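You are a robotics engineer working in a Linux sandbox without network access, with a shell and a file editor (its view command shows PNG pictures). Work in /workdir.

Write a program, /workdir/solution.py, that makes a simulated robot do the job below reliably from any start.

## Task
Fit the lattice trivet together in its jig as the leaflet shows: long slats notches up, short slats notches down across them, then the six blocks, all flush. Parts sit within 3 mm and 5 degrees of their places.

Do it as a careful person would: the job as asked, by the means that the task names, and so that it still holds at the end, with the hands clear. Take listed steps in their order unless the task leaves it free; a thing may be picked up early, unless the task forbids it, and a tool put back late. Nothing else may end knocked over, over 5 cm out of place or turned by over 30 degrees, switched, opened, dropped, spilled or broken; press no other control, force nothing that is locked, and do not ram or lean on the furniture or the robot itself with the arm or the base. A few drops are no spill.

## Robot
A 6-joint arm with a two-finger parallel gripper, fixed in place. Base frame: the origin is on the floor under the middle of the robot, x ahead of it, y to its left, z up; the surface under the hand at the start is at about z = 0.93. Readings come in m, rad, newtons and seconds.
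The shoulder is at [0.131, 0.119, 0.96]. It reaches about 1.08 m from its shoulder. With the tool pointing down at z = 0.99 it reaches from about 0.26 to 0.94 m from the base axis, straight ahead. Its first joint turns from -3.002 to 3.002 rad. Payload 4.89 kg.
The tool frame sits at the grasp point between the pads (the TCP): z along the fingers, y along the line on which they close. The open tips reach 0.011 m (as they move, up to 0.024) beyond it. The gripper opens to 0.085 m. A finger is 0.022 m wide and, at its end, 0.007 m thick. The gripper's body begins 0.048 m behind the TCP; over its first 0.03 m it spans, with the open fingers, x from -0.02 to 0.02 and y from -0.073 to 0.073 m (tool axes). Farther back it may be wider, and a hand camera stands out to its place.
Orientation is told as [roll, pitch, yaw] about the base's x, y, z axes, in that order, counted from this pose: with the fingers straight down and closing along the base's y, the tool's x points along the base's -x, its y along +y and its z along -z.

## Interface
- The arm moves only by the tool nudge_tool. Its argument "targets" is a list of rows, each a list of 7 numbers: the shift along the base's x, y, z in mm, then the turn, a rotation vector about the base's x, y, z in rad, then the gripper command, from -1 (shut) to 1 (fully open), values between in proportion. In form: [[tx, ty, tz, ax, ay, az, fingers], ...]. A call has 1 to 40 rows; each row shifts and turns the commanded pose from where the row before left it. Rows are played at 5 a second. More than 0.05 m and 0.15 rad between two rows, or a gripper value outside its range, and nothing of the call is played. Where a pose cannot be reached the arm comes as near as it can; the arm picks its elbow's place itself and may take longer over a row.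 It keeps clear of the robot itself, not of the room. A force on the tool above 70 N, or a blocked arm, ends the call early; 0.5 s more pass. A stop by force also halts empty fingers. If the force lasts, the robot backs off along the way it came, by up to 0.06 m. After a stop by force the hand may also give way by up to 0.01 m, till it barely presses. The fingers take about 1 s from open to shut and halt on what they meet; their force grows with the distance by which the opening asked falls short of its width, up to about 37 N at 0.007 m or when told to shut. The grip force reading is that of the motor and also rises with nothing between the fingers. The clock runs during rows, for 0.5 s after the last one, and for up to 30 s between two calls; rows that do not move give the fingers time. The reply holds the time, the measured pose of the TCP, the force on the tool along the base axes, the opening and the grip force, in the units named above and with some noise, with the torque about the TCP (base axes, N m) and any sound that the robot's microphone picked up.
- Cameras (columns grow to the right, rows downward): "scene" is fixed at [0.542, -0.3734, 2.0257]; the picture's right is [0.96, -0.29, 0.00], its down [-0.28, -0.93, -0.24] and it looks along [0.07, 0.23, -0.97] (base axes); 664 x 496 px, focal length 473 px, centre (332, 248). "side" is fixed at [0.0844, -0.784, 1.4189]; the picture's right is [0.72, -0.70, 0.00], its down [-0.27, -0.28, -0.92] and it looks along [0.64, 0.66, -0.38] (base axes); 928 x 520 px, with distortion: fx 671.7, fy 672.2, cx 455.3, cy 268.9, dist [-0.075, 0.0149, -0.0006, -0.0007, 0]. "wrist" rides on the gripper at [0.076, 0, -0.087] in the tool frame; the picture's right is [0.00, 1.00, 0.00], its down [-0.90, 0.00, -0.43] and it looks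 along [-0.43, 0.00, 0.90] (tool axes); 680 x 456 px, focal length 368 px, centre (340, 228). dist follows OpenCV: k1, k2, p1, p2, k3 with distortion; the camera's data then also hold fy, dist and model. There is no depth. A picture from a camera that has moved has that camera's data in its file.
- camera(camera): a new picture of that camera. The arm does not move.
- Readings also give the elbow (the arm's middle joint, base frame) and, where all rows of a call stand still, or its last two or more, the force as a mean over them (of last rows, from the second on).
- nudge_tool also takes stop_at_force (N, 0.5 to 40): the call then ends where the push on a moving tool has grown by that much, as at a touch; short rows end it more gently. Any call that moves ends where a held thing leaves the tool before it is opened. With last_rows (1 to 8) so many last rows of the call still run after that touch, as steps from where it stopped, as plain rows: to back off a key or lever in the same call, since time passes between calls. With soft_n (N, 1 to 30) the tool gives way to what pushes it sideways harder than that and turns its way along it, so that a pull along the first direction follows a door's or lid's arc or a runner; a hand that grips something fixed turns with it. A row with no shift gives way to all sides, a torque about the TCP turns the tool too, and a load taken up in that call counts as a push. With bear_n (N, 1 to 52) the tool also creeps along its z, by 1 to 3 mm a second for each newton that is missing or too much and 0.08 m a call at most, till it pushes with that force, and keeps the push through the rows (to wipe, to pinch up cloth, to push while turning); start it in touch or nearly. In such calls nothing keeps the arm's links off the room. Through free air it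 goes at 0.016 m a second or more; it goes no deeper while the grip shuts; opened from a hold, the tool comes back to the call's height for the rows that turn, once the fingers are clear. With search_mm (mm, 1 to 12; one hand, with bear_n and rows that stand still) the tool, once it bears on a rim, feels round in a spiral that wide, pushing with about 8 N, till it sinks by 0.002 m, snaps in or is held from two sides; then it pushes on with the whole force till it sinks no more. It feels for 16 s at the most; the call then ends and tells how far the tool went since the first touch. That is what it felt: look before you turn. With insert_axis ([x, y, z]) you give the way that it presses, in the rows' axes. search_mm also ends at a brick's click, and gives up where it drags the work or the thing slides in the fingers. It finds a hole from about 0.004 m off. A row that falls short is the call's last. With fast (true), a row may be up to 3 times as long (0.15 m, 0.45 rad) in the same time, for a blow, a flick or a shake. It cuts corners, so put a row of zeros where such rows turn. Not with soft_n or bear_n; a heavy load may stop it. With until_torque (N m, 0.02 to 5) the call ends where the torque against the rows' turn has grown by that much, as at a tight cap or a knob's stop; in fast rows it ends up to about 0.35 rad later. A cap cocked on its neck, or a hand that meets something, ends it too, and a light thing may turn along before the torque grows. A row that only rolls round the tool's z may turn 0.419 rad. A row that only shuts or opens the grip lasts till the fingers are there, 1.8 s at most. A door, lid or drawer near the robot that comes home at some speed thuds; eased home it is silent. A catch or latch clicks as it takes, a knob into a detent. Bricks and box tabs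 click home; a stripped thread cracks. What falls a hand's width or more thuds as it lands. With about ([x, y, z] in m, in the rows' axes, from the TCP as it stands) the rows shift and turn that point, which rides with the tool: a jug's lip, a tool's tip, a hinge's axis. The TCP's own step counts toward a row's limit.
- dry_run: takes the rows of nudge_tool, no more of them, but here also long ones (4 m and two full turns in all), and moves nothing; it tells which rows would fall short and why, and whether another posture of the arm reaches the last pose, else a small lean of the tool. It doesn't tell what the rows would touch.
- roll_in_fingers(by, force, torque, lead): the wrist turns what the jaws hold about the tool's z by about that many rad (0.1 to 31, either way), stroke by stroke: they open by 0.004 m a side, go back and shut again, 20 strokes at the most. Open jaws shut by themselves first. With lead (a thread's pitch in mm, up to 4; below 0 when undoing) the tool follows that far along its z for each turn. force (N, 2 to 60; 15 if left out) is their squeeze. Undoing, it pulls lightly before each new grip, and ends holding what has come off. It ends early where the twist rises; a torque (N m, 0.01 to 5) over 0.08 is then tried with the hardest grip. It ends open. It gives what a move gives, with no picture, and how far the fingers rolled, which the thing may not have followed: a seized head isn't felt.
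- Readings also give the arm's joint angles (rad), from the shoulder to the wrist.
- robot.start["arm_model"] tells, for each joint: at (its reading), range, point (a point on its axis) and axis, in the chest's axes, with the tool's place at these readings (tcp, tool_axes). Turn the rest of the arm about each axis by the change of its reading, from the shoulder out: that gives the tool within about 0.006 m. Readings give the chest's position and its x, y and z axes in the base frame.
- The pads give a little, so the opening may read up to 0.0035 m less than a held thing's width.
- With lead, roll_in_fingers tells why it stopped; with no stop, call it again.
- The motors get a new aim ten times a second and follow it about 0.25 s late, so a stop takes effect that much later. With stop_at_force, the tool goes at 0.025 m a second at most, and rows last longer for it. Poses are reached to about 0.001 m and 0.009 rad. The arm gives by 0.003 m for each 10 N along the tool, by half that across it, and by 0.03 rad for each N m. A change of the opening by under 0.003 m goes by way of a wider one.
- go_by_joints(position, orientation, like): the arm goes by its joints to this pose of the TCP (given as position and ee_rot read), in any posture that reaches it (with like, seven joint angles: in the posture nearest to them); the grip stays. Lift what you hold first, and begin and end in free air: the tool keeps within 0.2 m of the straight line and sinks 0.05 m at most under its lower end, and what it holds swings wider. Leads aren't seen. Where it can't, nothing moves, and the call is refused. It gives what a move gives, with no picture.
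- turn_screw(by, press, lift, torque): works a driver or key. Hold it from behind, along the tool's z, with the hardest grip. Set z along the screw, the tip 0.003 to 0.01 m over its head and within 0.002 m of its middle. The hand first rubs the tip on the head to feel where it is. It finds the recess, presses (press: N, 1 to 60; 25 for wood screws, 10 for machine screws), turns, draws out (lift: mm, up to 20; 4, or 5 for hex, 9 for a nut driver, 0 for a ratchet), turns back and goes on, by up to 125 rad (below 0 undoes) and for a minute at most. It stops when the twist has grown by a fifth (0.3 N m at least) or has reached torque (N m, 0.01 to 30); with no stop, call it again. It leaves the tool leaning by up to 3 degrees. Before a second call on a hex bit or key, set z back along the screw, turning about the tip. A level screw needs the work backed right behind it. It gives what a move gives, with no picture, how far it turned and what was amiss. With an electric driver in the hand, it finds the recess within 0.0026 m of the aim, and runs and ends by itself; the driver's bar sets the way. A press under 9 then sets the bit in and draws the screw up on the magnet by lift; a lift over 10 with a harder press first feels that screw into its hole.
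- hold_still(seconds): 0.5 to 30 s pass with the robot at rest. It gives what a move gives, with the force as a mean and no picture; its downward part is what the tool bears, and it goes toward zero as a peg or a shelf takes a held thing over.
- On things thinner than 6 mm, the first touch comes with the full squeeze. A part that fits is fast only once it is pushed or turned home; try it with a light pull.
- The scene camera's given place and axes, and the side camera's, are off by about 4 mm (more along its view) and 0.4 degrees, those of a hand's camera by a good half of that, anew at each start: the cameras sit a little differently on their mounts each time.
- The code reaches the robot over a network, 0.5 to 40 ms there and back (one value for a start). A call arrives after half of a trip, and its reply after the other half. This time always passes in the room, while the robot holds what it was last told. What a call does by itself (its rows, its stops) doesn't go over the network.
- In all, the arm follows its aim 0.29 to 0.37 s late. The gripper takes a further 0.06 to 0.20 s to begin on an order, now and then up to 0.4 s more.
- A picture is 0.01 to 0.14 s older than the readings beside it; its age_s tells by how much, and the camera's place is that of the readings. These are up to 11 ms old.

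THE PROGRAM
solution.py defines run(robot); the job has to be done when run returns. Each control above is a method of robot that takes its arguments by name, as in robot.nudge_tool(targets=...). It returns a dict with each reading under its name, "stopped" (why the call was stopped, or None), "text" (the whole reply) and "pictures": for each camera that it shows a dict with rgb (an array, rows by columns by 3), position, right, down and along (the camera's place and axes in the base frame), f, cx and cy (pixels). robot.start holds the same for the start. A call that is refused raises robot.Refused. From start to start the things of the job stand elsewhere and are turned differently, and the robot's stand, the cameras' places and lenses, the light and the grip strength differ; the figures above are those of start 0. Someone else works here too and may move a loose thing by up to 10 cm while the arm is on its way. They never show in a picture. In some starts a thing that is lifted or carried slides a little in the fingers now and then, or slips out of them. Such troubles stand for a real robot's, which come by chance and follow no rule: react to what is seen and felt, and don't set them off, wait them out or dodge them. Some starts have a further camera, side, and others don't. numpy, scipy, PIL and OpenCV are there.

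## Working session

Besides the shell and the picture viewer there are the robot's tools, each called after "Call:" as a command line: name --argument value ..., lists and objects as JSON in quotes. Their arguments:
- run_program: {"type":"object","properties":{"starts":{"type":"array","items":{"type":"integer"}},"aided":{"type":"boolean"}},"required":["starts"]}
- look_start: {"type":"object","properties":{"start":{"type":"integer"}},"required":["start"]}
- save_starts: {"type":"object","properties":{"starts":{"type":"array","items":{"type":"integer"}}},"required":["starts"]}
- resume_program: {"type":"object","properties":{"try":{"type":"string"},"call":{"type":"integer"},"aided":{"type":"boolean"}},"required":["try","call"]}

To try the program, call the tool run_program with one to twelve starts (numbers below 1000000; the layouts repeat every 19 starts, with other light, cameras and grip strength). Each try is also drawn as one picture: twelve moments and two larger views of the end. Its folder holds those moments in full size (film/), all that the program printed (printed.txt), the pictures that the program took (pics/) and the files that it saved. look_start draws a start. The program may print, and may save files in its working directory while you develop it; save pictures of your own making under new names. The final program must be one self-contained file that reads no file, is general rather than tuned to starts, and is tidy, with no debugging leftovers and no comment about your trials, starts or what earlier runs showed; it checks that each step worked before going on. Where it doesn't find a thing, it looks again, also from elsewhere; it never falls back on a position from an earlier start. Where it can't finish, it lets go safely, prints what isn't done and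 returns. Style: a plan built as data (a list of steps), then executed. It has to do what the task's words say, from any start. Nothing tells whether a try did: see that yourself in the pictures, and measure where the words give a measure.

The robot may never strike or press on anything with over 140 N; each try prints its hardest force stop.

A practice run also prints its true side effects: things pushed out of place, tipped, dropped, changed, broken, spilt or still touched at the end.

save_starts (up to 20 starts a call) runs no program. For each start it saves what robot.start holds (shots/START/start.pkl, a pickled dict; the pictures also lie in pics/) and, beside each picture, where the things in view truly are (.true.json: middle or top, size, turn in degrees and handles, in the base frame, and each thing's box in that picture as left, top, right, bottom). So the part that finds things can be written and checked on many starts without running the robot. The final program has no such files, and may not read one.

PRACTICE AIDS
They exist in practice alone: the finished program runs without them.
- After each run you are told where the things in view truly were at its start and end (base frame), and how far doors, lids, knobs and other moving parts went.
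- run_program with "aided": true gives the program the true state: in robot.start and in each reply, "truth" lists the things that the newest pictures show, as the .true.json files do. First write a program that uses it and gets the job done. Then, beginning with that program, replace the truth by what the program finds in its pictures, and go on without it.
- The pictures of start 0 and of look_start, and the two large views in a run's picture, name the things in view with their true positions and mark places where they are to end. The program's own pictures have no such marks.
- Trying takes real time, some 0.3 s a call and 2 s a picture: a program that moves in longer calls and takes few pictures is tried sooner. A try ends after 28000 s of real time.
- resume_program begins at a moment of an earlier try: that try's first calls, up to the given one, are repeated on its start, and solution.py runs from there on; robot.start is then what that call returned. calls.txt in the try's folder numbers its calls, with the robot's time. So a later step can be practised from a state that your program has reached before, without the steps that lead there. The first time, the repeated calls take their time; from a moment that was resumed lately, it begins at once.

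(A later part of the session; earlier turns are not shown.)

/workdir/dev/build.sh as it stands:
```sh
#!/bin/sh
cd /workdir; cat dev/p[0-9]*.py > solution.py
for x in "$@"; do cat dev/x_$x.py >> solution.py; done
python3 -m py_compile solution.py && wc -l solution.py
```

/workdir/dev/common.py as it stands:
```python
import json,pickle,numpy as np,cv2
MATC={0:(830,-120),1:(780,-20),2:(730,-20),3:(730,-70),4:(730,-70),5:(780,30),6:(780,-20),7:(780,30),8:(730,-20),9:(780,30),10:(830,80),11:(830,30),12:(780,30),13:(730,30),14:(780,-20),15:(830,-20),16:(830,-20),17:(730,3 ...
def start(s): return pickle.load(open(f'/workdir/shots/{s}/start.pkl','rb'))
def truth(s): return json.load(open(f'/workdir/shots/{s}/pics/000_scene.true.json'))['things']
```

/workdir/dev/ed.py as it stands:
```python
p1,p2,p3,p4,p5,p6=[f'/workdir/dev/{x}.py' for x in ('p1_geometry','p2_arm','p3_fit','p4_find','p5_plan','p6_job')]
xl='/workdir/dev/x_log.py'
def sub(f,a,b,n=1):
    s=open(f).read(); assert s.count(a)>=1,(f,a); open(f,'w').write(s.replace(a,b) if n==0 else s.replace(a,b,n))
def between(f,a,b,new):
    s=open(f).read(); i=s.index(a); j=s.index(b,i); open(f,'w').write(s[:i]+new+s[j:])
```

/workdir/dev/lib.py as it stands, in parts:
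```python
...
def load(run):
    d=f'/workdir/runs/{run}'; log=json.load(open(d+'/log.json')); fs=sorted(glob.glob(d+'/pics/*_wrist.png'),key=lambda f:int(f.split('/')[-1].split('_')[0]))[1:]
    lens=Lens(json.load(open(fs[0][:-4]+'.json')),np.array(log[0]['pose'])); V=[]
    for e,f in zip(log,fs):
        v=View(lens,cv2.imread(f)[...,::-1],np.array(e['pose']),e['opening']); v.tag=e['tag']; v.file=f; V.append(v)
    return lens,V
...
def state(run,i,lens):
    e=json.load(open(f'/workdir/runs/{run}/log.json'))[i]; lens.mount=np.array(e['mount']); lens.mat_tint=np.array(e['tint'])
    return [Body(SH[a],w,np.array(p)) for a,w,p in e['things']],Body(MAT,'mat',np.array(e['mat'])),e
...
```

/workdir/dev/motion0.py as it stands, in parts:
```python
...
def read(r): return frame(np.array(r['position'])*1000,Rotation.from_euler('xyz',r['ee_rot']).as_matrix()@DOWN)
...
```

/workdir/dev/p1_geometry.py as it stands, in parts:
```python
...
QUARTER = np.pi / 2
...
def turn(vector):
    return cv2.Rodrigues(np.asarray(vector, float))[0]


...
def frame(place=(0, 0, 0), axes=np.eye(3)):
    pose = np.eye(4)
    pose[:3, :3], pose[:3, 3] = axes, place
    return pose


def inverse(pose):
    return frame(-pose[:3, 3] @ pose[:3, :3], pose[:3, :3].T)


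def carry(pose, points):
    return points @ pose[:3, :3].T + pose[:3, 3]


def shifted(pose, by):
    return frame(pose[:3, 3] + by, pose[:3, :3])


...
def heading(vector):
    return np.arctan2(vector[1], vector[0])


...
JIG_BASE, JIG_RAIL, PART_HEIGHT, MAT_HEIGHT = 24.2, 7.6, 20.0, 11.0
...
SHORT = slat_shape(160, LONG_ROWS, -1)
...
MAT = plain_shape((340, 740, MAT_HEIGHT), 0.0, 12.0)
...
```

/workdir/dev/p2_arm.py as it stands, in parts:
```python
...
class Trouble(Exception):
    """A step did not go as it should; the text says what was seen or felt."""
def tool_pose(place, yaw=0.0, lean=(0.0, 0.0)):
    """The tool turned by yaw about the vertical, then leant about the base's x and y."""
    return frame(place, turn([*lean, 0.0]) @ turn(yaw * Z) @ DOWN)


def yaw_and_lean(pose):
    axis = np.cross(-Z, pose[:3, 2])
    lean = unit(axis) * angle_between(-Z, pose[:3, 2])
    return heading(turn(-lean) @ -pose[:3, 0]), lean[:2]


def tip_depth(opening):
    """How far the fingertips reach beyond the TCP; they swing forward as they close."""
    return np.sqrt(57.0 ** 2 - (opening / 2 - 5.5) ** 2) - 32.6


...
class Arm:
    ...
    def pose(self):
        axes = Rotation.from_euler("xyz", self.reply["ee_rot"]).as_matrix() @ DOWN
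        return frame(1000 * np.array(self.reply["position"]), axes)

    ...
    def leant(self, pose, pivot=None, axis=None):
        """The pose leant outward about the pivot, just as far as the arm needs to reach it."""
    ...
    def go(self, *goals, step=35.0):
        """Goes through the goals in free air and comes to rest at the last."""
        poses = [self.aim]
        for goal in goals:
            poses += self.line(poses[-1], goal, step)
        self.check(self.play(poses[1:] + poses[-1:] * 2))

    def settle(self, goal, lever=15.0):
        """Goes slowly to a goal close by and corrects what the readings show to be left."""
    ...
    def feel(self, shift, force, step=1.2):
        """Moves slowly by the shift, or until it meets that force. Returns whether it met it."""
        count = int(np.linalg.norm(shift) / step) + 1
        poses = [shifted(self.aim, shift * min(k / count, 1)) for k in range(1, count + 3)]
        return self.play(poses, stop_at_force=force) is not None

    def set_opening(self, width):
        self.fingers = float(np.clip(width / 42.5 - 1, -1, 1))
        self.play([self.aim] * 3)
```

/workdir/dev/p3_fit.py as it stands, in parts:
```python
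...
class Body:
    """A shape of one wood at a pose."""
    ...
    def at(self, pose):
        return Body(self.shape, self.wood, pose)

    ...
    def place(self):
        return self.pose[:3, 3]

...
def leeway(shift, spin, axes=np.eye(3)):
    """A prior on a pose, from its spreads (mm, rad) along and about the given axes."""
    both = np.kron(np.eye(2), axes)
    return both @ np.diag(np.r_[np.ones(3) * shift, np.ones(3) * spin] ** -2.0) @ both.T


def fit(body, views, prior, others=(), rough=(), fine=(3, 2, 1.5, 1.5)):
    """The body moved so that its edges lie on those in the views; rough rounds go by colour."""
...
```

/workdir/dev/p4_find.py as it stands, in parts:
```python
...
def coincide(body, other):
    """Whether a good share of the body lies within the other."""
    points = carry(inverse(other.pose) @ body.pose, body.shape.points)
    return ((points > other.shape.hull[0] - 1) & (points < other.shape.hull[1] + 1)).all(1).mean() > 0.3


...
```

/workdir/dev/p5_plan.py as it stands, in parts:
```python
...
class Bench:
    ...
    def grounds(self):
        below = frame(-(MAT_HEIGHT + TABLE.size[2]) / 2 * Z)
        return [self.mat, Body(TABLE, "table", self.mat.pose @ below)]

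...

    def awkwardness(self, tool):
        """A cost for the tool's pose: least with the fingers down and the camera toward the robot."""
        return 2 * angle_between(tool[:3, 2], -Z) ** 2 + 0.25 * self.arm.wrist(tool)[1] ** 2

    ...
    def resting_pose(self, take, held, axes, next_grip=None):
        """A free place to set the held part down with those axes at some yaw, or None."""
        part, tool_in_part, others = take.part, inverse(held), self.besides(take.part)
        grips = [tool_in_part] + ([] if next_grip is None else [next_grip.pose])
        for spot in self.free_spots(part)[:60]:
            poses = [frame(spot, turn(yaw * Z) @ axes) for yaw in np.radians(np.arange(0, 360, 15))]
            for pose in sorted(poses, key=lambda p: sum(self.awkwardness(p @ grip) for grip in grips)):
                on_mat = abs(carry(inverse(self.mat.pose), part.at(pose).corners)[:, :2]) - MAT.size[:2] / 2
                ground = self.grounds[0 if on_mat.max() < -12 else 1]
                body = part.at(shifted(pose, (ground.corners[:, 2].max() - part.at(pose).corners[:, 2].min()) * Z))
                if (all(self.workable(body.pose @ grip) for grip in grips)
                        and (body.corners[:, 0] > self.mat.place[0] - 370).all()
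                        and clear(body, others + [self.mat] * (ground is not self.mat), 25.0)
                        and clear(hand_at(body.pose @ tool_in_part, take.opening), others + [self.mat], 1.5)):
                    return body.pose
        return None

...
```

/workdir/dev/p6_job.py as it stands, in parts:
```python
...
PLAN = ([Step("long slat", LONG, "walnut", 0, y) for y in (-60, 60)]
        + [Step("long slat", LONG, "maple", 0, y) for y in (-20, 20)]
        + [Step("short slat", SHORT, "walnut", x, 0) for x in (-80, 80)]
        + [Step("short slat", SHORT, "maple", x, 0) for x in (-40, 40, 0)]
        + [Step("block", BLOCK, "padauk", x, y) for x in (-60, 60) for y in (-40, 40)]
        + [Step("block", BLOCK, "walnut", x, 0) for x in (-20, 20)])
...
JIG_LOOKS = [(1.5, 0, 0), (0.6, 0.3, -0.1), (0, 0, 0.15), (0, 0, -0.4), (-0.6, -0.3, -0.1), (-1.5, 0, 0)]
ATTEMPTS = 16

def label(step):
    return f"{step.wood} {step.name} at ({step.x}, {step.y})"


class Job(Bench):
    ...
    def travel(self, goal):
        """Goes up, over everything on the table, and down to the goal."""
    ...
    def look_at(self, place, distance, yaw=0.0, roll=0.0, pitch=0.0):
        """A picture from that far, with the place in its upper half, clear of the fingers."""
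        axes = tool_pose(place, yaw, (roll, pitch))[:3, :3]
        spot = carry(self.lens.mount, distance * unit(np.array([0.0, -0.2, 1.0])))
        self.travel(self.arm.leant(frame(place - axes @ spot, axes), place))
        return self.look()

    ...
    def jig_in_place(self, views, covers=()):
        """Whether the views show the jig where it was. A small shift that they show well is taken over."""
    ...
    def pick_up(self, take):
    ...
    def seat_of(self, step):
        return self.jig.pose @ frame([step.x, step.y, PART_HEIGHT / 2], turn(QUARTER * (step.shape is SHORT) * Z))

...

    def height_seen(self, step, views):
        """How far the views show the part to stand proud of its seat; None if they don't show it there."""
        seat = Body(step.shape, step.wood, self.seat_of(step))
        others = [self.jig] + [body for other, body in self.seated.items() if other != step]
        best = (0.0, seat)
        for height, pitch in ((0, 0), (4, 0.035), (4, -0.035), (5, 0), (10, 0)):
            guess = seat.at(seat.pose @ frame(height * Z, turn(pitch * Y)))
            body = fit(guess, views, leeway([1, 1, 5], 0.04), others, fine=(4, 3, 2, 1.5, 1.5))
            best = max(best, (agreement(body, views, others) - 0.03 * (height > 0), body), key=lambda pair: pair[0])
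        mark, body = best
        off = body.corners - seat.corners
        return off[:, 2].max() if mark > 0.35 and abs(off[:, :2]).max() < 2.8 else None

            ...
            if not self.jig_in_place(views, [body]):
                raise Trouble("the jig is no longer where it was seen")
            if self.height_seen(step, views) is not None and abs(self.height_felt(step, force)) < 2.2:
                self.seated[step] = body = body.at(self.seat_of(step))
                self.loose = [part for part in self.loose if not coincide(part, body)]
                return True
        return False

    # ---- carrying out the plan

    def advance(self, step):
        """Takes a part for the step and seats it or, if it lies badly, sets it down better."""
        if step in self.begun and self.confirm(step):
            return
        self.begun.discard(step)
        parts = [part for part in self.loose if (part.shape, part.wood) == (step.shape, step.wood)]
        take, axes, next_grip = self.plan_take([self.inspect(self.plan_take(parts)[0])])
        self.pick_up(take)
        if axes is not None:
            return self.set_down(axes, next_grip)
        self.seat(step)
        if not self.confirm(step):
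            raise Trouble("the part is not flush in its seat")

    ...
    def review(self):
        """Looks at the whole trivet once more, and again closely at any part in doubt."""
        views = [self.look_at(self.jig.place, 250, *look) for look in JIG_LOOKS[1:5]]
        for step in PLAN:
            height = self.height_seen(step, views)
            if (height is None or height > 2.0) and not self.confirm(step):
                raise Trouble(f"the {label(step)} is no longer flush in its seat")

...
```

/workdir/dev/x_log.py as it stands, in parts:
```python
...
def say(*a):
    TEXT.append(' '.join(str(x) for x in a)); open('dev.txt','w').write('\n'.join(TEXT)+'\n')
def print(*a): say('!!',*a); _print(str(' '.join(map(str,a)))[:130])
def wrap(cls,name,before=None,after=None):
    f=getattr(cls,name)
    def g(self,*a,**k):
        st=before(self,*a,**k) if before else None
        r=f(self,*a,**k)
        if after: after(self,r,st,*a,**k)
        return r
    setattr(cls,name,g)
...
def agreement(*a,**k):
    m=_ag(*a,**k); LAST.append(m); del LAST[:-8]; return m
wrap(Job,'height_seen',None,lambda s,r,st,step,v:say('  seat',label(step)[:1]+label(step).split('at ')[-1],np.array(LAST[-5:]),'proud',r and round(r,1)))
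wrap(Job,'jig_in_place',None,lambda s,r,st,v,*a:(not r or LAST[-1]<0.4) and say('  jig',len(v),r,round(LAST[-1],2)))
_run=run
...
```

```bash
cd /workdir; sed -n '1p;10p;20p;30p' /tmp/mon.txt; for s in 1 3 5 10 11 13; do tail -1 runs/011_start$s/dev.txt; done; for s in 3 5; do echo "#### $s"; grep "^  seat\|felt\|!!\|JIG\|  jig" runs/011_start$s/dev.txt | cut -c1-100 | head -34; done
```

```text
17:45:21 343 0.34 2
17:54:22 2094 0.22 26
18:04:22 2133 0.64 26
18:14:22 290 0.02 2
real 1397 pics 126
real 1242 pics 198
real 1549 pics 244
real 1267 pics 104
real 1412 pics 112
real 1392 pics 130
#### 3
 JIG MOVE [0. 0. 0. 0. 0. 0.]
 JIG MOVE [ 0.    0.    0.    0.02 -0.03  0.  ]
  seat w(0, -60) [0.62 0.6  0.61 0.61 0.28] proud 0.3
  felt -0.4
  seat w(0, 60) [0.5  0.49 0.51 0.5  0.49] proud 1.2
  felt -0.7
  seat m(0, -20) [0.5  0.5  0.5  0.5  0.32] proud 0.4
  felt -0.6
  seat m(0, 20) [0.5  0.5  0.5  0.5  0.28] proud 0.2
  felt -0.5
  jig 2 True 0.38
  seat w(-80, 0) [0.66 0.66 0.63 0.65 0.39] proud 0.2
  felt -0.5
  seat w(80, 0) [0.57 0.58 0.6  0.6  0.53] proud -0.0
  felt -4.1
  seat w(80, 0) [0.41 0.67 0.68 0.68 0.53] proud 0.0
  felt -4.1
!! walnut short slat at (80, 0): the part is not flush in its seat
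  seat w(80, 0) [0.62 0.62 0.59 0.62 0.44] proud 0.2
  felt -4.4
  seat w(80, 0) [0.36 0.61 0.65 0.64 0.6 ] proud 1.1
  felt -4.7
!! walnut short slat at (80, 0): the part was not found
!! walnut short slat at (80, 0): the part was not found
!! walnut short slat at (80, 0): the part was not found
!! walnut short slat at (80, 0): the part was not found
!! walnut short slat at (80, 0): the part was not found
!! walnut short slat at (80, 0): the part was not found
!! walnut short slat at (80, 0): the part was not found
!! Not done: walnut short slat at (80, 0); maple short slat at (-40, 0); maple short slat at (40, 0)
#### 5
 JIG MOVE [0. 0. 0. 0. 0. 0.]
 JIG MOVE [0.   0.   0.   0.06 0.06 0.  ]
  seat w(0, -60) [0.63 0.62 0.63 0.63 0.62] proud 0.1
  felt -0.1
  seat w(0, 60) [0.53 0.52 0.52 0.52 0.52] proud 1.0
  felt 0.2
  seat m(0, -20) [0.52 0.52 0.52 0.52 0.34] proud -0.2
  felt 0.1
  seat m(0, 20) [0.54 0.54 0.54 0.54 0.54] proud 0.1
  felt 0.0
  seat w(-80, 0) [0.37 0.54 0.54 0.53 0.69] proud None
  seat w(-80, 0) [0.36 0.59 0.6  0.6  0.48] proud 0.5
  felt -0.2
  jig 2 True 0.33
  seat w(80, 0) [0.64 0.64 0.67 0.67 0.3 ] proud -0.2
  felt 0.1
  seat m(-40, 0) [0.7  0.69 0.51 0.69 0.78] proud None
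  seat m(-40, 0) [0.77 0.76 0.75 0.76 0.82] proud None
!! maple short slat at (-40, 0): the part is not flush in its seat
  seat m(-40, 0) [0.74 0.7  0.7  0.73 0.72] proud 0.4
  felt 0.1
  seat m(40, 0) [0.73 0.7  0.71 0.73 0.71] proud 0.1
  felt 0.0
  seat m(0, 0) [0.63 0.9  0.88 0.9  0.78] proud None
  seat m(0, 0) [0.7  0.69 0.63 0.69 0.84] proud None
!! maple short slat at (0, 0): the part is not flush in its seat
  seat m(0, 0) [0.66 0.88 0.88 0.9  0.78] proud None
  seat m(0, 0) [0.66 0.66 0.62 0.64 0.81] proud None
!! maple short slat at (0, 0): the part is no longer where it was seen
!! maple short slat at (0, 0): the part was not found
!! maple short slat at (0, 0): the part was not found
!! maple short slat at (0, 0): the part is no longer where it was seen
!! maple short slat at (0, 0): the part was not found
!! maple short slat at (0, 0): the part was not found
```

```bash
cd /workdir && cat > dev/t_seat.py <<'EOF'
exec(open('/workdir/dev/lib.py').read())
def marks(jig,S,step,views):
    seat=Body(step.shape,step.wood,jig.pose@frame([step.x,step.y,10],turn(QUARTER*(step.shape is SHORT)*Z)))
    others=[jig]+[b for b in S if np.linalg.norm(b.place-seat.place)>3 or b.shape is not seat.shape]; out=[]
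    for h,p in ((0,0),(4,.035),(4,-.035),(5,0),(10,0)):
        b=fit(seat.at(seat.pose@frame(h*Z,turn(p*Y))),views,leeway([.25,.25,.6],0.004),others,fine=(3,2,1.5,1.5))
        off=b.corners-seat.corners; out.append((agreement(b,views,others),abs(off[:,:2]).max(),off[:,2].max()))
    return np.array(out)
for run in sys.argv[1:]:
    lens,V=load(run); log=json.load(open(f'/workdir/runs/{run}/log.json')); T=[];F=[];done=set()
    for i,e in enumerate(log[:-1]):
        if not('confirm' in e['tag'] and 'confirm' in log[i+1]['tag'] and 'confirm' not in log[i-1]['tag']): continue
        B,mat,_=state(run,i,lens); jig=B[0]; S=[b for b in B[1:] if abs(b.place[2]-975)<2 and np.linalg.norm(b.place-jig.place)<100]
        n=len(S)
        if n>=14 and 14 in done: continue
        done.add(n); vs=V[i:i+2]; m=marks(jig,S,PLAN[n],vs); T.append(np.r_[n,m[0],m[1:,0].max()])
        if n<14:
            me=Body(PLAN[n].shape,PLAN[n].wood,jig.pose@frame([PLAN[n].x,PLAN[n].y,10],turn(QUARTER*(PLAN[n].shape is SHORT)*Z)))
            f=marks(jig,S+[me],PLAN[n+1],vs); F.append(f[:,0].max())
        for v in vs: v.__dict__.pop('woods',None)
    T=np.array(T); print(run); print(' flush',T[:,1]); print(' proud',T[:,4]); print(' xy',T[:,2].max(),'z',T[:,3].min(),T[:,3].max()); print(' empty',np.array(F))
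EOF
(python3 dev/t_seat.py 011_start5 011_start3 011_start1 009_start0 > /tmp/a.txt 2>&1 & python3 dev/t_seat.py 011_start10 011_start11 011_start13 010_start2 > /tmp/b.txt 2>&1; wait); cat /tmp/a.txt /tmp/b.txt
```

```text
011_start5
 flush [0.59 0.54 0.5  0.54 0.54 0.65 0.66 0.7  0.66 0.61 0.62]
 proud [0.47 0.43 0.38 0.38 0.36 0.41 0.43 0.4  0.46 0.41 0.43]
 xy 0.5712085373359059 z -0.39668280222872454 0.5110897850491938
 empty [0.01 0.02 0.01 0.08 0.07 0.06 0.06 0.05 0.13 0.14 0.15]
011_start3
 flush [0.63 0.47 0.5  0.5  0.64 0.6  0.63]
 proud [0.46 0.43 0.39 0.4  0.47 0.42 0.44]
 xy 0.4917039276912689 z -0.15580449425692677 0.787909329860554
 empty [0.01 0.02 0.01 0.06 0.08 0.06 0.05]
011_start1
 flush [0.69 0.65 0.58 0.52 0.6  0.61 0.47 0.63 0.67 0.61 0.57 0.66 0.67 0.51 0.58]
 proud [0.38 0.48 0.45 0.36 0.47 0.47 0.36 0.38 0.5  0.6  0.73 0.73 0.63 0.5  0.6 ]
 xy 0.9064234184029374 z -0.724999991926552 0.5607777803311365
 empty [0.02 0.01 0.02 0.06 0.09 0.04 0.04 0.06 0.15 0.1  0.1  0.12 0.1  0.12]
009_start0
 flush [0.69 0.69 0.6  0.53 0.59 0.75 0.71 0.82 0.76 0.62 0.5  0.57 0.49 0.44]
 proud [0.38 0.48 0.46 0.44 0.5  0.54 0.55 0.58 0.53 0.67 0.62 0.43 0.52 0.68]
 xy 0.8990652182540089 z -0.521063660627874 0.6077838640004529
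 empty [0.02 0.02 0.02 0.08 0.09 0.06 0.06 0.04 0.14 0.12 0.16 0.1  0.1  0.09]
011_start10
 flush [0.73 0.71 0.69 0.6  0.51 0.55 0.53 0.54 0.5  0.51 0.43 0.66 0.54 0.57 0.58]
 proud [0.37 0.39 0.49 0.45 0.45 0.43 0.38 0.35 0.4  0.79 0.81 0.82 0.73 0.51 0.56]
 xy 0.6853655844861635 z -0.3810678656540176 0.45529274214788984
 empty [0.02 0.02 0.02 0.08 0.1  0.04 0.04 0.05 0.14 0.15 0.11 0.14 0.09 0.11]
011_start11
 flush [0.67 0.76 0.73 0.64 0.69 0.59 0.56 0.49 0.5  0.72 0.64 0.65 0.68 0.64 0.83]
 proud [0.36 0.39 0.46 0.44 0.51 0.48 0.5  0.36 0.39 0.62 0.71 0.43 0.65 0.34 0.27]
 xy 0.8994192407809294 z -0.9972984748342242 0.4695974540959469
 empty [0.02 0.03 0.02 0.09 0.1  0.05 0.05 0.05 0.13 0.13 0.08 0.13 0.09 0.15]
011_start13
 flush [0.57 0.61 0.45 0.56 0.68 0.62 0.65 0.57 0.68 0.58 0.55 0.42 0.63 0.66 0.74]
 proud [0.48 0.33 0.32 0.35 0.57 0.51 0.45 0.46 0.53 0.73 0.8  0.72 0.7  0.64 0.59]
 xy 0.5132518941579747 z -0.7250317880526609 0.3008205802225348
 empty [0.02 0.02 0.02 0.07 0.08 0.05 0.04 0.03 0.12 0.12 0.03 0.12 0.13 0.16]
010_start2
 flush [0.66 0.67 0.59 0.56 0.67 0.7  0.69 0.69 0.68 0.65 0.81 0.59 0.57 0.49 0.4  0.6  0.57 0.52]
 proud [0.42 0.39 0.41 0.39 0.52 0.5  0.51 0.53 0.52 0.47 0.5  0.42 0.73 0.66 0.8  0.68 0.62 0.58]
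 xy 0.9257012021483888 z -0.8626124767902184 0.8480059650538578
 empty [0.02 0.02 0.02 0.07 0.08 0.06 0.05 0.05 0.06 0.05 0.1  0.13 0.1  0.11 0.1  0.13 0.15]
```

```bash
cd /workdir && python3 - <<'EOF'
exec(open('/workdir/dev/ed.py').read())
between(p6,'    def height_seen(','    # ---- carrying out the plan','''    def seat_marks(self, step, views):
        """How well the views agree with the part flush in its seat, and with it standing proud."""
        seat = Body(step.shape, step.wood, self.seat_of(step))
        others = [self.jig] + [body for other, body in self.seated.items() if other != step]
        marks = []
        for height, pitch in ((0, 0), (4, 0.035), (4, -0.035), (5, 0), (10, 0)):
            guess = seat.at(seat.pose @ frame(height * Z, turn(pitch * Y)))
            body = fit(guess, views, leeway([0.25, 0.25, 0.6], 0.004), others)
            marks.append(agreement(body, views, others))
        return marks[0], max(marks[1:])

    def height_felt(self, step, force):
        """Presses the part home with the shut fingers. Returns how far off flush they came to rest.

        Where the jig juts out over the mat it would tip, so there they go no deeper than flush.
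        """
        seat, reach, heights = self.seat_of(step), max(0.0, step.shape.size[0] / 2 - 40), []
        yaw = (heading(seat[:3, 0]) + QUARTER) % np.pi - QUARTER
        self.arm.set_opening(0)
        for x in sorted({-reach, reach}):
            spot = carry(seat, np.array([x, 0, PART_HEIGHT / 2]))
            tool = self.arm.leant(tool_pose(spot + tip_depth(0) * Z, yaw), spot)
            self.travel(shifted(tool, 20 * Z))
            self.arm.settle(shifted(tool, 14 * Z), 0.0)
            depth = 5.0 if self.over_mat(spot, 6.0) else 0.0
            self.arm.feel((tool[2, 3] - depth - self.arm.pose[2, 3]) * Z, force, 2.0)
            heights.append(self.arm.pose[2, 3] - tool[2, 3])
            self.arm.go(shifted(self.arm.aim, 20 * Z), step=8.0)
        return max(heights, key=abs)

    def confirm(self, step):
        """Whether the part is seen in its seat and, pressed home, is felt to be flush."""
        self.seated.pop(step, None)
        body = Body(step.shape, step.wood, self.seat_of(step))
        for side, force in ((0.8, 8.0), (0.4, 20.0)):
            ahead = heading(body.place) + 0.15 * (self.surveys % 3 - 1)
            side = np.copysign(side, yaw_and_lean(self.arm.aim)[0] - ahead)
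            views = [self.look_at(body.place, 235, ahead + yaw) for yaw in (side, -side)]
            if not self.jig_in_place(views, [body]):
                raise Trouble("the jig is no longer where it was seen")
            flush, proud = self.seat_marks(step, views)
            if max(flush, proud) > SEEN and abs(self.height_felt(step, force)) < 2.2 and flush > SEEN:
                self.seated[step] = body.at(self.seat_of(step))
                self.loose = [part for part in self.loose if not coincide(part, body)]
                return True
        return False

''')
sub(p6,'''            height = self.height_seen(step, views)
            if (height is None or height > 2.0) and not self.confirm(step):
''','''            flush, proud = self.seat_marks(step, views)
            if (flush < SEEN or flush < proud) and not self.confirm(step):
''')
sub(p6,'''        self.begun.discard(step)
        parts =''','''        parts =''')
sub(p6,'''        self.pick_up(take)
        if axes is not None:''','''        self.pick_up(take)
        self.begun.discard(step)
        if axes is not None:''')
sub(p6,"ATTEMPTS = 16","SEEN = 0.28                     # the least agreement of a part that is in its seat\nATTEMPTS = 16")
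sub(p5,'''    def awkwardness(''','''    def over_mat(self, points, margin):
        return (abs(carry(inverse(self.mat.pose), points)[..., :2]) < MAT.size[:2] / 2 - margin).all()

    def awkwardness(''')
sub(p5,'''                on_mat = abs(carry(inverse(self.mat.pose), part.at(pose).corners)[:, :2]) - MAT.size[:2] / 2
                ground = self.grounds[0 if on_mat.max() < -12 else 1]
''','''                ground = self.grounds[0 if self.over_mat(part.at(pose).corners, 12.0) else 1]
''')
between(xl,"wrap(Job,'height_seen'","wrap(Job,'jig_in_place'","wrap(Job,'seat_marks',None,lambda s,r,st,step,v:say('  seat',label(step)[:1]+label(step).split('at ')[-1],np.array(r)))\n")
EOF
grep -B3 -A4 "^!! [mw]" runs/011_start1/dev.txt runs/011_start13/dev.txt -h | cut -c1-140; grep -h "felt" runs/011_start{1,10,11,13}/dev.txt | awk '{print $2}' | sort -n | sed -n '1p;$p'; grep -c RETRY runs/011_*/dev.txt; grep -h "held" runs/011_*/dev.txt | awk '$3<0.6' | head -20; dev/build.sh log
```

```text
== maple short slat at (40, 0) t 618 pic 53
 seen 160m [ 837.6 -355.2  950. ] up [ 0. -0.  1.] moved [-0.   0.2 -0.6]
 take [ 838 -355  974] yaw -2 lean [0 0] w 12.0 30.0 grip [ 0.  0. 24.]
!! maple short slat at (40, 0): the fingers closed to 0 mm instead of 12 mm
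survey 73 jig 236j [808.9 -14.1 964.5] up [-0. -0.  1.] 8.79 loose 8 seated 7 mount [-3.27 -0.09  1.34 -0.01  0.15  0.14]
== maple short slat at (40, 0) t 694 pic 73
 seen 160m [ 838.6 -269.7  951. ] up [-0.  0.  1.] moved [0.1 0.2 0.6]
 take [ 839 -270  975] yaw -3 lean [0 0] w 12.0 30.0 grip [ 0.  0. 24.]
--
== walnut short slat at (80, 0) t 422 pic 43
 seen 160w [543.9  59.7 944.6] up [-0.08 -0.27  0.96] moved [ 1.2 -0.2 -0.9]
 take [537  60 968] yaw -75 lean [  0 -16] w 12.0 30.0 grip [ 0.  0. 24.]
!! walnut short slat at (80, 0): the arm was stopped on its way: stopped in row 7: the held thing left the tool; the commanded pose is now t
survey 63 jig 236j [753.9  28.9 964. ] up [0. 0. 1.] 162.79 loose 10 seated 5 mount [ 2.09 -1.47 -8.81 -0.2  -0.05  0.04]
== walnut short slat at (80, 0) t 504 pic 63
 seen 160w [531.   55.8 935.7] up [ 0.   -1.   -0.03] moved [ 0.1 -0.6  1. ]
 take [515 131 958] yaw 101 lean [-37  -9] w 20.0 38.0 grip [ 77. -22.   0.]
-0.6
0.9
runs/011_start1/dev.txt:0
runs/011_start10/dev.txt:2
runs/011_start11/dev.txt:1
runs/011_start13/dev.txt:1
runs/011_start3/dev.txt:0
runs/011_start5/dev.txt:1
1347 solution.py
```

Call:
run_program --starts '[22,24,6,7,9,15,16]'

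```text
start 22: the program ran to its end; ended at 1249 s after 662 calls; force stops 0; side effects: none; picture: runs/012_start22/film.png
truly, at the start (base frame, m): trivet jig middle [0.574, -0.071, 0.957], turned -8.0 degrees; long walnut slat middle [0.74, 0.095, 0.951], turned 0.0 degrees; long maple slat middle [0.74, 0.14, 0.951], turned 0.0 degrees; long maple slat middle [0.649, 0.249, 0.951], turned -177.0 degrees; long walnut slat middle [0.729, 0.192, 0.951], turned 13.0 degrees; short walnut slat middle [0.573, -0.284, 0.951], turned 13.0 degrees; short maple slat middle [0.545, -0.398, 0.949], turned 10.0 degrees; short maple slat middle [0.75, -0.32, 0.951], turned 0.0 degrees; short maple slat middle [0.827, -0.376, 0.951], turned -172.0 degrees; short walnut slat middle [0.799, -0.163, 0.951], turned -11.0 degrees; padauk inlay block middle [0.588, 0.135, 0.951], turned -117.0 degrees; padauk inlay block middle [0.517, 0.196, 0.94], turned 112.0 degrees; padauk inlay block middle [0.721, -0.232, 0.951], turned -60.0 degrees; padauk inlay block middle [0.74, -0.47, 0.94], turned -22.0 degrees; walnut inlay block middle [0.527, 0.132, 0.94], turned -85.0 degrees; walnut inlay block middle [0.742, -0.079, 0.951], turned 110.0 degrees
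truly, at the end (base frame, m): trivet jig middle [0.574, -0.071, 0.957], turned -8.0 degrees; long walnut slat middle [0.582, -0.011, 0.975], turned -8.0 degrees; long maple slat middle [0.576, -0.051, 0.975], turned -8.0 degrees; long maple slat middle [0.571, -0.091, 0.975], turned 172.0 degrees; long walnut slat middle [0.565, -0.131, 0.975], turned -8.0 degrees; short walnut slat middle [0.494, -0.059, 0.975], turned -98.0 degrees; short maple slat middle [0.574, -0.071, 0.975], turned -98.0 degrees; short maple slat middle [0.613, -0.076, 0.975], turned -98.0 degrees; short maple slat middle [0.533, -0.065, 0.975], turned 82.0 degrees; short walnut slat middle [0.653, -0.082, 0.975], turned -98.0 degrees; padauk inlay block middle [0.628, -0.119, 0.975], turned -98.0 degrees; padauk inlay block middle [0.638, -0.039, 0.975], turned 82.0 degrees; padauk inlay block middle [0.519, -0.022, 0.975], turned -8.0 degrees; padauk inlay block middle [0.508, -0.102, 0.975], turned 82.0 degrees; walnut inlay block middle [0.594, -0.073, 0.975], turned -98.0 degrees; walnut inlay block middle [0.553, -0.068, 0.975], turned 82.0 degrees
The trivet is complete.

start 24: the program ran to its end; ended at 1197 s after 614 calls; force stops 0; side effects: none; picture: runs/012_start24/film.png
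truly, at the start (base frame, m): trivet jig middle [0.702, 0.045, 0.957], turned 3.0 degrees; long walnut slat middle [0.79, 0.195, 0.951], turned 0.0 degrees; long maple slat middle [0.79, 0.24, 0.951], turned 0.0 degrees; long maple slat middle [0.709, 0.424, 0.948], turned -28.0 degrees; long walnut slat middle [0.79, 0.285, 0.951], turned 0.0 degrees; short walnut slat middle [0.8, -0.175, 0.951], turned 0.0 degrees; short maple slat middle [0.863, -0.268, 0.951], turned -178.0 degrees; short maple slat middle [0.8, -0.22, 0.951], turned 0.0 degrees; short maple slat middle [0.789, -0.375, 0.94], turned -178.0 degrees; short walnut slat middle [0.645, -0.226, 0.951], turned -66.0 degrees; padauk inlay block middle [0.872, 0.096, 0.951], turned 5.0 degrees; padauk inlay block middle [0.657, 0.206, 0.951], turned 16.0 degrees; padauk inlay block middle [0.574, -0.183, 0.94], turned -159.0 degrees; padauk inlay block middle [0.658, -0.089, 0.951], turned 110.0 degrees; walnut inlay block middle [0.592, 0.206, 0.94], turned -107.0 degrees; walnut inlay block middle [0.898, -0.03, 0.951], turned 135.0 degrees
truly, at the end (base frame, m): trivet jig middle [0.702, 0.045, 0.957], turned 3.0 degrees; long walnut slat middle [0.705, -0.015, 0.975], turned 3.0 degrees; long maple slat middle [0.703, 0.025, 0.975], turned 3.0 degrees; long maple slat middle [0.7, 0.065, 0.975], turned 3.0 degrees; long walnut slat middle [0.698, 0.105, 0.975], turned 3.0 degrees; short walnut slat middle [0.622, 0.04, 0.975], turned -86.0 degrees; short maple slat middle [0.742, 0.047, 0.975], turned 93.0 degrees; short maple slat middle [0.661, 0.043, 0.975], turned -87.0 degrees; short maple slat middle [0.701, 0.045, 0.975], turned 93.0 degrees; short walnut slat middle [0.782, 0.05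, 0.975], turned -87.0 degrees; padauk inlay block middle [0.644, 0.001, 0.975], turned 3.0 degrees; padauk inlay block middle [0.639, 0.081, 0.975], turned 4.0 degrees; padauk inlay block middle [0.763, 0.009, 0.975], turned -86.0 degrees; padauk inlay block middle [0.76, 0.089, 0.975], turned -177.0 degrees; walnut inlay block middle [0.721, 0.046, 0.975], turned -87.0 degrees; walnut inlay block middle [0.681, 0.043, 0.975], turned -177.0 degrees
The trivet is complete.

start 6: the program ran to its end; ended at 1180 s after 621 calls; force stops 0; side effects: none; picture: runs/012_start6/film.png
truly, at the start (base frame, m): trivet jig middle [0.78, -0.02, 0.957], turned -90.0 degrees; long walnut slat middle [0.79, 0.145, 0.951], turned 0.0 degrees; long maple slat middle [0.79, 0.19, 0.951], turned 0.0 degrees; long maple slat middle [0.814, 0.299, 0.951], turned 178.0 degrees; long walnut slat middle [0.593, 0.196, 0.94], turned -91.0 degrees; short walnut slat middle [0.8, -0.225, 0.951], turned 0.0 degrees; short maple slat middle [0.772, -0.432, 0.946], turned 149.0 degrees; short maple slat middle [0.834, -0.294, 0.951], turned -148.0 degrees; short maple slat middle [0.8, -0.36, 0.951], turned 0.0 degrees; short walnut slat middle [0.626, -0.231, 0.951], turned 29.0 degrees; padauk inlay block middle [0.58, 0.057, 0.94], turned -129.0 degrees; padauk inlay block middle [0.755, 0.239, 0.951], turned 41.0 degrees; padauk inlay block middle [0.652, -0.089, 0.951], turned -80.0 degrees; padauk inlay block middle [0.59, -0.071, 0.944], turned -132.0 degrees; walnut inlay block middle [0.58, -0.014, 0.94], turned 91.0 degrees; walnut inlay block middle [0.574, -0.157, 0.94], turned -73.0 degrees
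truly, at the end (base frame, m): trivet jig middle [0.78, -0.02, 0.957], turned -90.0 degrees; long walnut slat middle [0.84, -0.02, 0.975], turned -90.0 degrees; long maple slat middle [0.8, -0.02, 0.975], turned -90.0 degrees; long maple slat middle [0.76, -0.02, 0.975], turned 90.0 degrees; long walnut slat middle [0.72, -0.02, 0.975], turned 90.0 degrees; short walnut slat middle [0.78, -0.1, 0.975], turned 0.0 degrees; short maple slat middle [0.78, -0.06, 0.975], turned 180.0 degrees; short maple slat middle [0.78, -0.02, 0.975], turned -180.0 degrees; short maple slat middle [0.78, 0.02, 0.975], turned 0.0 degrees; short walnut slat middle [0.78, 0.06, 0.975], turned 0.0 degrees; padauk inlay block middle [0.82, -0.08, 0.975], turned -90.0 degrees; padauk inlay block middle [0.82, 0.04, 0.975], turned 0.0 degrees; padauk inlay block middle [0.739, -0.08, 0.975], turned -90.0 degrees; padauk inlay block middle [0.739, 0.04, 0.975], turned -90.0 degrees; walnut inlay block middle [0.78, -0.04, 0.975], turned 90.0 degrees; walnut inlay block middle [0.779, 0.0, 0.975], turned 0.0 degrees
The trivet is complete.

start 7: the program ran to its end; ended at 1383 s after 700 calls; force stops 0; side effects: none; picture: runs/012_start7/film.png
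truly, at the start (base frame, m): trivet jig middle [0.78, 0.03, 0.957], turned -90.0 degrees; long walnut slat middle [0.79, 0.195, 0.951], turned 0.0 degrees; long maple slat middle [0.859, 0.243, 0.951], turned 2.0 degrees; long maple slat middle [0.645, 0.368, 0.951], turned 0.0 degrees; long walnut slat middle [0.79, 0.285, 0.951], turned 0.0 degrees; short walnut slat middle [0.8, -0.175, 0.951], turned 0.0 degrees; short maple slat middle [0.8, -0.13, 0.951], turned 0.0 degrees; short maple slat middle [0.574, -0.047, 0.94], turned -71.0 degrees; short maple slat middle [0.874, -0.313, 0.951], turned -177.0 degrees; short walnut slat middle [0.724, -0.344, 0.951], turned 80.0 degrees; padauk inlay block middle [0.636, 0.275, 0.951], turned -11.0 degrees; padauk inlay block middle [0.651, 0.09, 0.951], turned 88.0 degrees; padauk inlay block middle [0.822, -0.222, 0.951], turned -6.0 degrees; padauk inlay block middle [0.597, -0.259, 0.946], turned 139.0 degrees; walnut inlay block middle [0.579, 0.11, 0.94], turned 72.0 degrees; walnut inlay block middle [0.57, -0.203, 0.94], turned 101.0 degrees
truly, at the end (base frame, m): trivet jig middle [0.78, 0.03, 0.957], turned -90.0 degrees; long walnut slat middle [0.84, 0.03, 0.975], turned -90.0 degrees; long maple slat middle [0.8, 0.03, 0.975], turned -90.0 degrees; long maple slat middle [0.76, 0.03, 0.975], turned -90.0 degrees; long walnut slat middle [0.72, 0.03, 0.975], turned -90.0 degrees; short walnut slat middle [0.78, -0.05, 0.975], turned 0.0 degrees; short maple slat middle [0.78, -0.01, 0.975], turned 0.0 degrees; short maple slat middle [0.78, 0.07, 0.975], turned 0.0 degrees; short maple slat middle [0.78, 0.03, 0.975], turned 180.0 degrees; short walnut slat middle [0.78, 0.11, 0.975], turned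 180.0 degrees; padauk inlay block middle [0.82, 0.09, 0.975], turned 0.0 degrees; padauk inlay block middle [0.819, -0.03, 0.975], turned 90.0 degrees; padauk inlay block middle [0.739, -0.03, 0.975], turned 0.0 degrees; padauk inlay block middle [0.739, 0.09, 0.975], turned -180.0 degrees; walnut inlay block middle [0.779, 0.01, 0.975], turned 90.0 degrees; walnut inlay block middle [0.779, 0.05, 0.975], turned 180.0 degrees
maple long slat at (0, 20): the jig is no longer where it was seen
maple short slat at (40, 0): the fingers closed to 0 mm instead of 12 mm
The trivet is complete.

start 9: the program ran to its end; ended at 1234 s after 611 calls; force stops 0; side effects: none; picture: runs/012_start9/film.png
truly, at the start (base frame, m): trivet jig middle [0.78, 0.03, 0.957], turned -90.0 degrees; long walnut slat middle [0.568, 0.16, 0.946], turned 114.0 degrees; long maple slat middle [0.79, 0.24, 0.951], turned 0.0 degrees; long maple slat middle [0.658, 0.361, 0.951], turned 3.0 degrees; long walnut slat middle [0.79, 0.285, 0.951], turned 0.0 degrees; short walnut slat middle [0.746, -0.214, 0.951], turned 31.0 degrees; short maple slat middle [0.8, -0.13, 0.951], turned 0.0 degrees; short maple slat middle [0.59, -0.208, 0.948], turned -120.0 degrees; short maple slat middle [0.689, -0.364, 0.946], turned 161.0 degrees; short walnut slat middle [0.869, -0.356, 0.948], turned 36.0 degrees; padauk inlay block middle [0.654, 0.183, 0.951], turned 135.0 degrees; padauk inlay block middle [0.764, 0.18, 0.951], turned -1.0 degrees; padauk inlay block middle [0.553, 0.011, 0.94], turned -117.0 degrees; padauk inlay block middle [0.646, -0.079, 0.951], turned 79.0 degrees; walnut inlay block middle [0.627, 0.006, 0.951], turned -137.0 degrees; walnut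 inlay block middle [0.89, -0.236, 0.951], turned 159.0 degrees
truly, at the end (base frame, m): trivet jig middle [0.78, 0.03, 0.957], turned -90.0 degrees; long walnut slat middle [0.72, 0.029, 0.975], turned 90.0 degrees; long maple slat middle [0.8, 0.029, 0.975], turned -90.0 degrees; long maple slat middle [0.76, 0.029, 0.975], turned -90.0 degrees; long walnut slat middle [0.84, 0.029, 0.975], turned -90.0 degrees; short walnut slat middle [0.78, -0.051, 0.975], turned 0.0 degrees; short maple slat middle [0.78, -0.011, 0.975], turned 0.0 degrees; short maple slat middle [0.78, 0.029, 0.975], turned 0.0 degrees; short maple slat middle [0.78, 0.069, 0.975], turned 180.0 degrees; short walnut slat middle [0.78, 0.109, 0.975], turned 0.0 degrees; padauk inlay block middle [0.821, 0.09, 0.975], turned 90.0 degrees; padauk inlay block middle [0.74, 0.089, 0.975], turned -90.0 degrees; padauk inlay block middle [0.74, -0.031, 0.975], turned -90.0 degrees; padauk inlay block middle [0.82, -0.031, 0.975], turned 90.0 degrees; walnut inlay block middle [0.78, 0.05, 0.975], turned -91.0 degrees; walnut inlay block middle [0.78, 0.01, 0.975], turned -180.0 degrees
The trivet is complete.

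start 15: the program ran to its end; ended at 1253 s after 634 calls; force stops 0; side effects: none; picture: runs/012_start15/film.png
truly, at the start (base frame, m): trivet jig middle [0.83, -0.02, 0.957], turned -90.0 degrees; long walnut slat middle [0.84, 0.145, 0.951], turned 0.0 degrees; long maple slat middle [0.84, 0.19, 0.951], turned 0.0 degrees; long maple slat middle [0.799, 0.372, 0.94], turned -4.0 degrees; long walnut slat middle [0.733, 0.24, 0.951], turned -177.0 degrees; short walnut slat middle [0.801, -0.415, 0.946], turned 159.0 degrees; short maple slat middle [0.782, -0.169, 0.951], turned 9.0 degrees; short maple slat middle [0.604, -0.245, 0.94], turned 104.0 degrees; short maple slat middle [0.85, -0.36, 0.951], turned 0.0 degrees; short walnut slat middle [0.769, -0.303, 0.951], turned 16.0 degrees; padauk inlay block middle [0.672, 0.085, 0.951], turned -87.0 degrees; padauk inlay block middle [0.636, 0.191, 0.94], turned 96.0 degrees; padauk inlay block middle [0.623, 0.042, 0.94], turned -12.0 degrees; padauk inlay block middle [0.635, -0.105, 0.943], turned 69.0 degrees; walnut inlay block middle [0.604, 0.141, 0.94], turned 43.0 degrees; walnut inlay block middle [0.906, -0.285, 0.951], turned -118.0 degrees
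truly, at the end (base frame, m): 
The trivet is complete.

start 16: the program ran to its end; ended at 1208 s after 620 calls; force stops 0; side effects: none; picture: runs/012_start16/film.png
truly, at the start (base frame, m): trivet jig middle [0.83, -0.02, 0.957], turned -90.0 degrees; long walnut slat middle [0.913, 0.132, 0.951], turned 176.0 degrees; long maple slat middle [0.84, 0.19, 0.951], turned 0.0 degrees; long maple slat middle [0.799, 0.358, 0.949], turned -25.0 degrees; long walnut slat middle [0.723, 0.244, 0.951], turned 3.0 degrees; short walnut slat middle [0.618, -0.167, 0.947], turned 27.0 degrees; short maple slat middle [0.623, -0.048, 0.947], turned 134.0 degrees; short maple slat middle [0.85, -0.27, 0.951], turned 0.0 degrees; short maple slat middle [0.85, -0.36, 0.951], turned 0.0 degrees; short walnut slat middle [0.85, -0.315, 0.951], turned 0.0 degrees; padauk inlay block middle [0.626, 0.062, 0.94], turned 108.0 degrees; padauk inlay block middle [0.639, 0.116, 0.943], turned -79.0 degrees; padauk inlay block middle [0.853, -0.416, 0.94], turned 84.0 degrees; padauk inlay block middle [0.645, -0.307, 0.94], turned -4.0 degrees; walnut inlay block middle [0.894, 0.241, 0.951], turned -87.0 degrees; walnut inlay block middle [0.882, -0.208, 0.951], turned 38.0 degrees
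truly, at the end (base frame, m): trivet jig middle [0.83, -0.02, 0.957], turned -90.0 degrees; long walnut slat middle [0.89, -0.02, 0.975], turned 90.0 degrees; long maple slat middle [0.85, -0.02, 0.975], turned -90.0 degrees; long maple slat middle [0.81, -0.02, 0.975], turned -90.0 degrees; long walnut slat middle [0.77, -0.02, 0.975], turned -90.0 degrees; short walnut slat middle [0.83, 0.06, 0.975], turned 0.0 degrees; short maple slat middle [0.83, 0.02, 0.975], turned -180.0 degrees; short maple slat middle [0.83, -0.061, 0.975], turned 0.0 degrees; short maple slat middle [0.83, -0.02, 0.975], turned 0.0 degrees; short walnut slat middle [0.83, -0.101, 0.975], turned 0.0 degrees; padauk inlay block middle [0.87, -0.08, 0.975], turned 90.0 degrees; padauk inlay block middle [0.789, 0.04, 0.975], turned -90.0 degrees; padauk inlay block middle [0.79, -0.08, 0.975], turned 180.0 degrees; padauk inlay block middle [0.87, 0.04, 0.975], turned 0.0 degrees; walnut inlay block middle [0.83, -0.04, 0.975], turned -91.0 degrees; walnut inlay block middle [0.83, 0.0, 0.975], turned 89.0 degrees
The trivet is complete.
```

View /workdir/runs/012_start15/film.png

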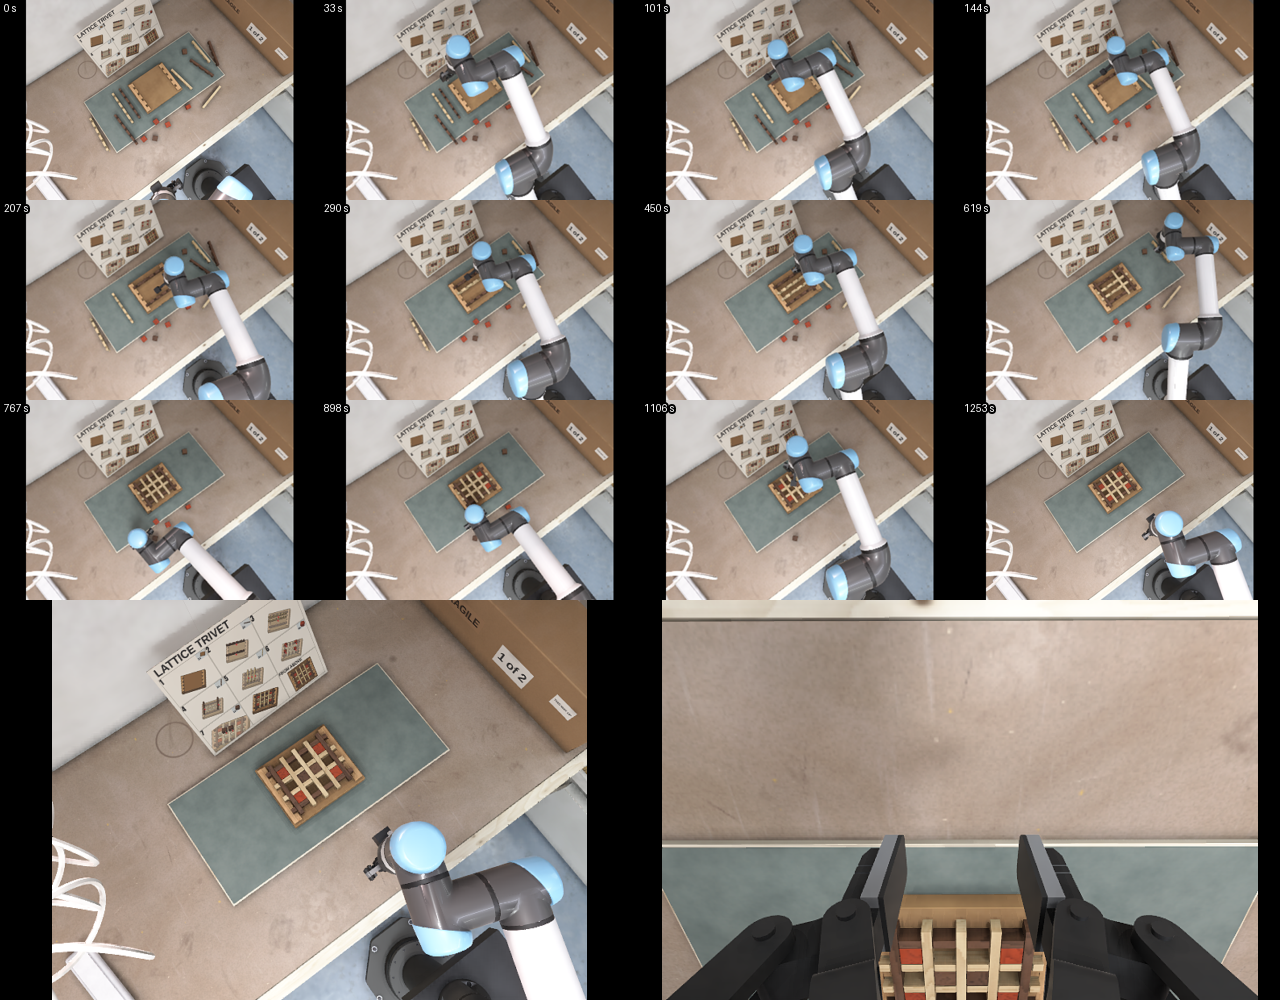

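```bash
cd /workdir; grep -B7 -A3 "^!! m" runs/012_start7/dev.txt | cut -c1-150; grep -c RETRY runs/012_*/dev.txt; grep -h "  jig" runs/012_*/dev.txt | sort | head; grep -h "JIG MOVE" runs/012_*/dev.txt | grep -v "\[ *-\?0\. *-\?0\. *-\?0\. "; grep -h "^  seat" runs/012_*/dev.txt | tr -d '[]' | awk '{print $4}' | sort -n | head -8 | xargs; for s in 22 24 6 7 9 15 16; do tail -1 runs/012_start$s/dev.txt; done; grep felt runs/012_start22/dev.txt | awk '{print $2}' | xargs; ls runs/012_start15/film
```

```text
  felt -0.7
== maple long slat at (0, 20) t 330 pic 34
 seen 200m [645.3 368.  950.9] up [0. 0. 1.] moved [ 0.3  0.5 -0.6]
 take [625 368 972] yaw 0 lean [0 0] w 12.0 30.0 grip [-20.   0.  21.]
  held 36 0.69 [-0.25 -0.05 -0.04 -0.59] 12.2
  feel 4.0 ok [-0.31 -0.41 10.53 -0.09] -> [-0.17 -0.18  0.56  0.25 -0.25  0.02]
  jig 2 False 0.2
!! maple long slat at (0, 20): the jig is no longer where it was seen
survey 57 jig 236j [780.   29.9 965.3] up [0. 0. 1.] 90.04 loose 11 seated 3 mount [ 2.02  2.97 -0.44  0.23  0.25  0.1 ]
== maple long slat at (0, 20) t 441 pic 57
  jig 2 True 0.32
--
  feel 4.0 ok [ 0.11 -0.04 12.4  -0.28] -> [ 0.21 -0.13  0.8  -0.26 -0.07 -0.17]
  seat m(-40, 0) [0.35 0.31]
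  touch 8.0 [ 741  -11 1009] yaw 0 lean [0 0] [0.2, -0.2, 0.2] stopped in row 12: the force on the tool changed by as much 
  felt -0.7
== maple short slat at (40, 0) t 738 pic 74
 seen 160m [ 873.7 -313.1  951.6] up [ 0.   -0.03  1.  ] moved [-0.3  0.9  1.2]
 take [ 874 -312  976] yaw 3 lean [-1  0] w 12.0 30.0 grip [ 0.  0. 24.]
!! maple short slat at (40, 0): the fingers closed to 0 mm instead of 12 mm
survey 94 jig 236j [780.   29.9 965.3] up [0. 0. 1.] 90.04 loose 8 seated 7 mount [ 2.02  2.97 -0.44  0.23  0.25  0.1 ]
== maple short slat at (40, 0) t 817 pic 94
 seen 160m [574.  -47.  940.7] up [ 0. -0.  1.] moved [-0.1  0.1  1. ]
runs/012_start15/dev.txt:1
runs/012_start16/dev.txt:1
runs/012_start22/dev.txt:0
runs/012_start24/dev.txt:1
runs/012_start6/dev.txt:0
runs/012_start7/dev.txt:1
runs/012_start9/dev.txt:0
  jig 1 True 0.29
  jig 1 True 0.29
  jig 2 False 0.2
  jig 2 True 0.27
  jig 2 True 0.28
  jig 2 True 0.29
  jig 2 True 0.31
  jig 2 True 0.32
  jig 2 True 0.33
  jig 2 True 0.33
0.31 0.31 0.34 0.35 0.37 0.37 0.38 0.4
real 1295 pics 101
real 1239 pics 102
real 1200 pics 101
real 1356 pics 138
real 1281 pics 97
real 1220 pics 105
real 1191 pics 101
0.3 0.4 0.2 0.3 0.3 1.7 0.4 0.6 0.5 0.4 0.3 0.1 0.7 0.2 0.3 0.4 0.3
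00_0s.png
01_33s.png
02_101s.png
03_144s.png
04_207s.png
05_290s.png
06_450s.png
07_619s.png
08_767s.png
09_898s.png
10_1106s.png
11_1253s.png
```

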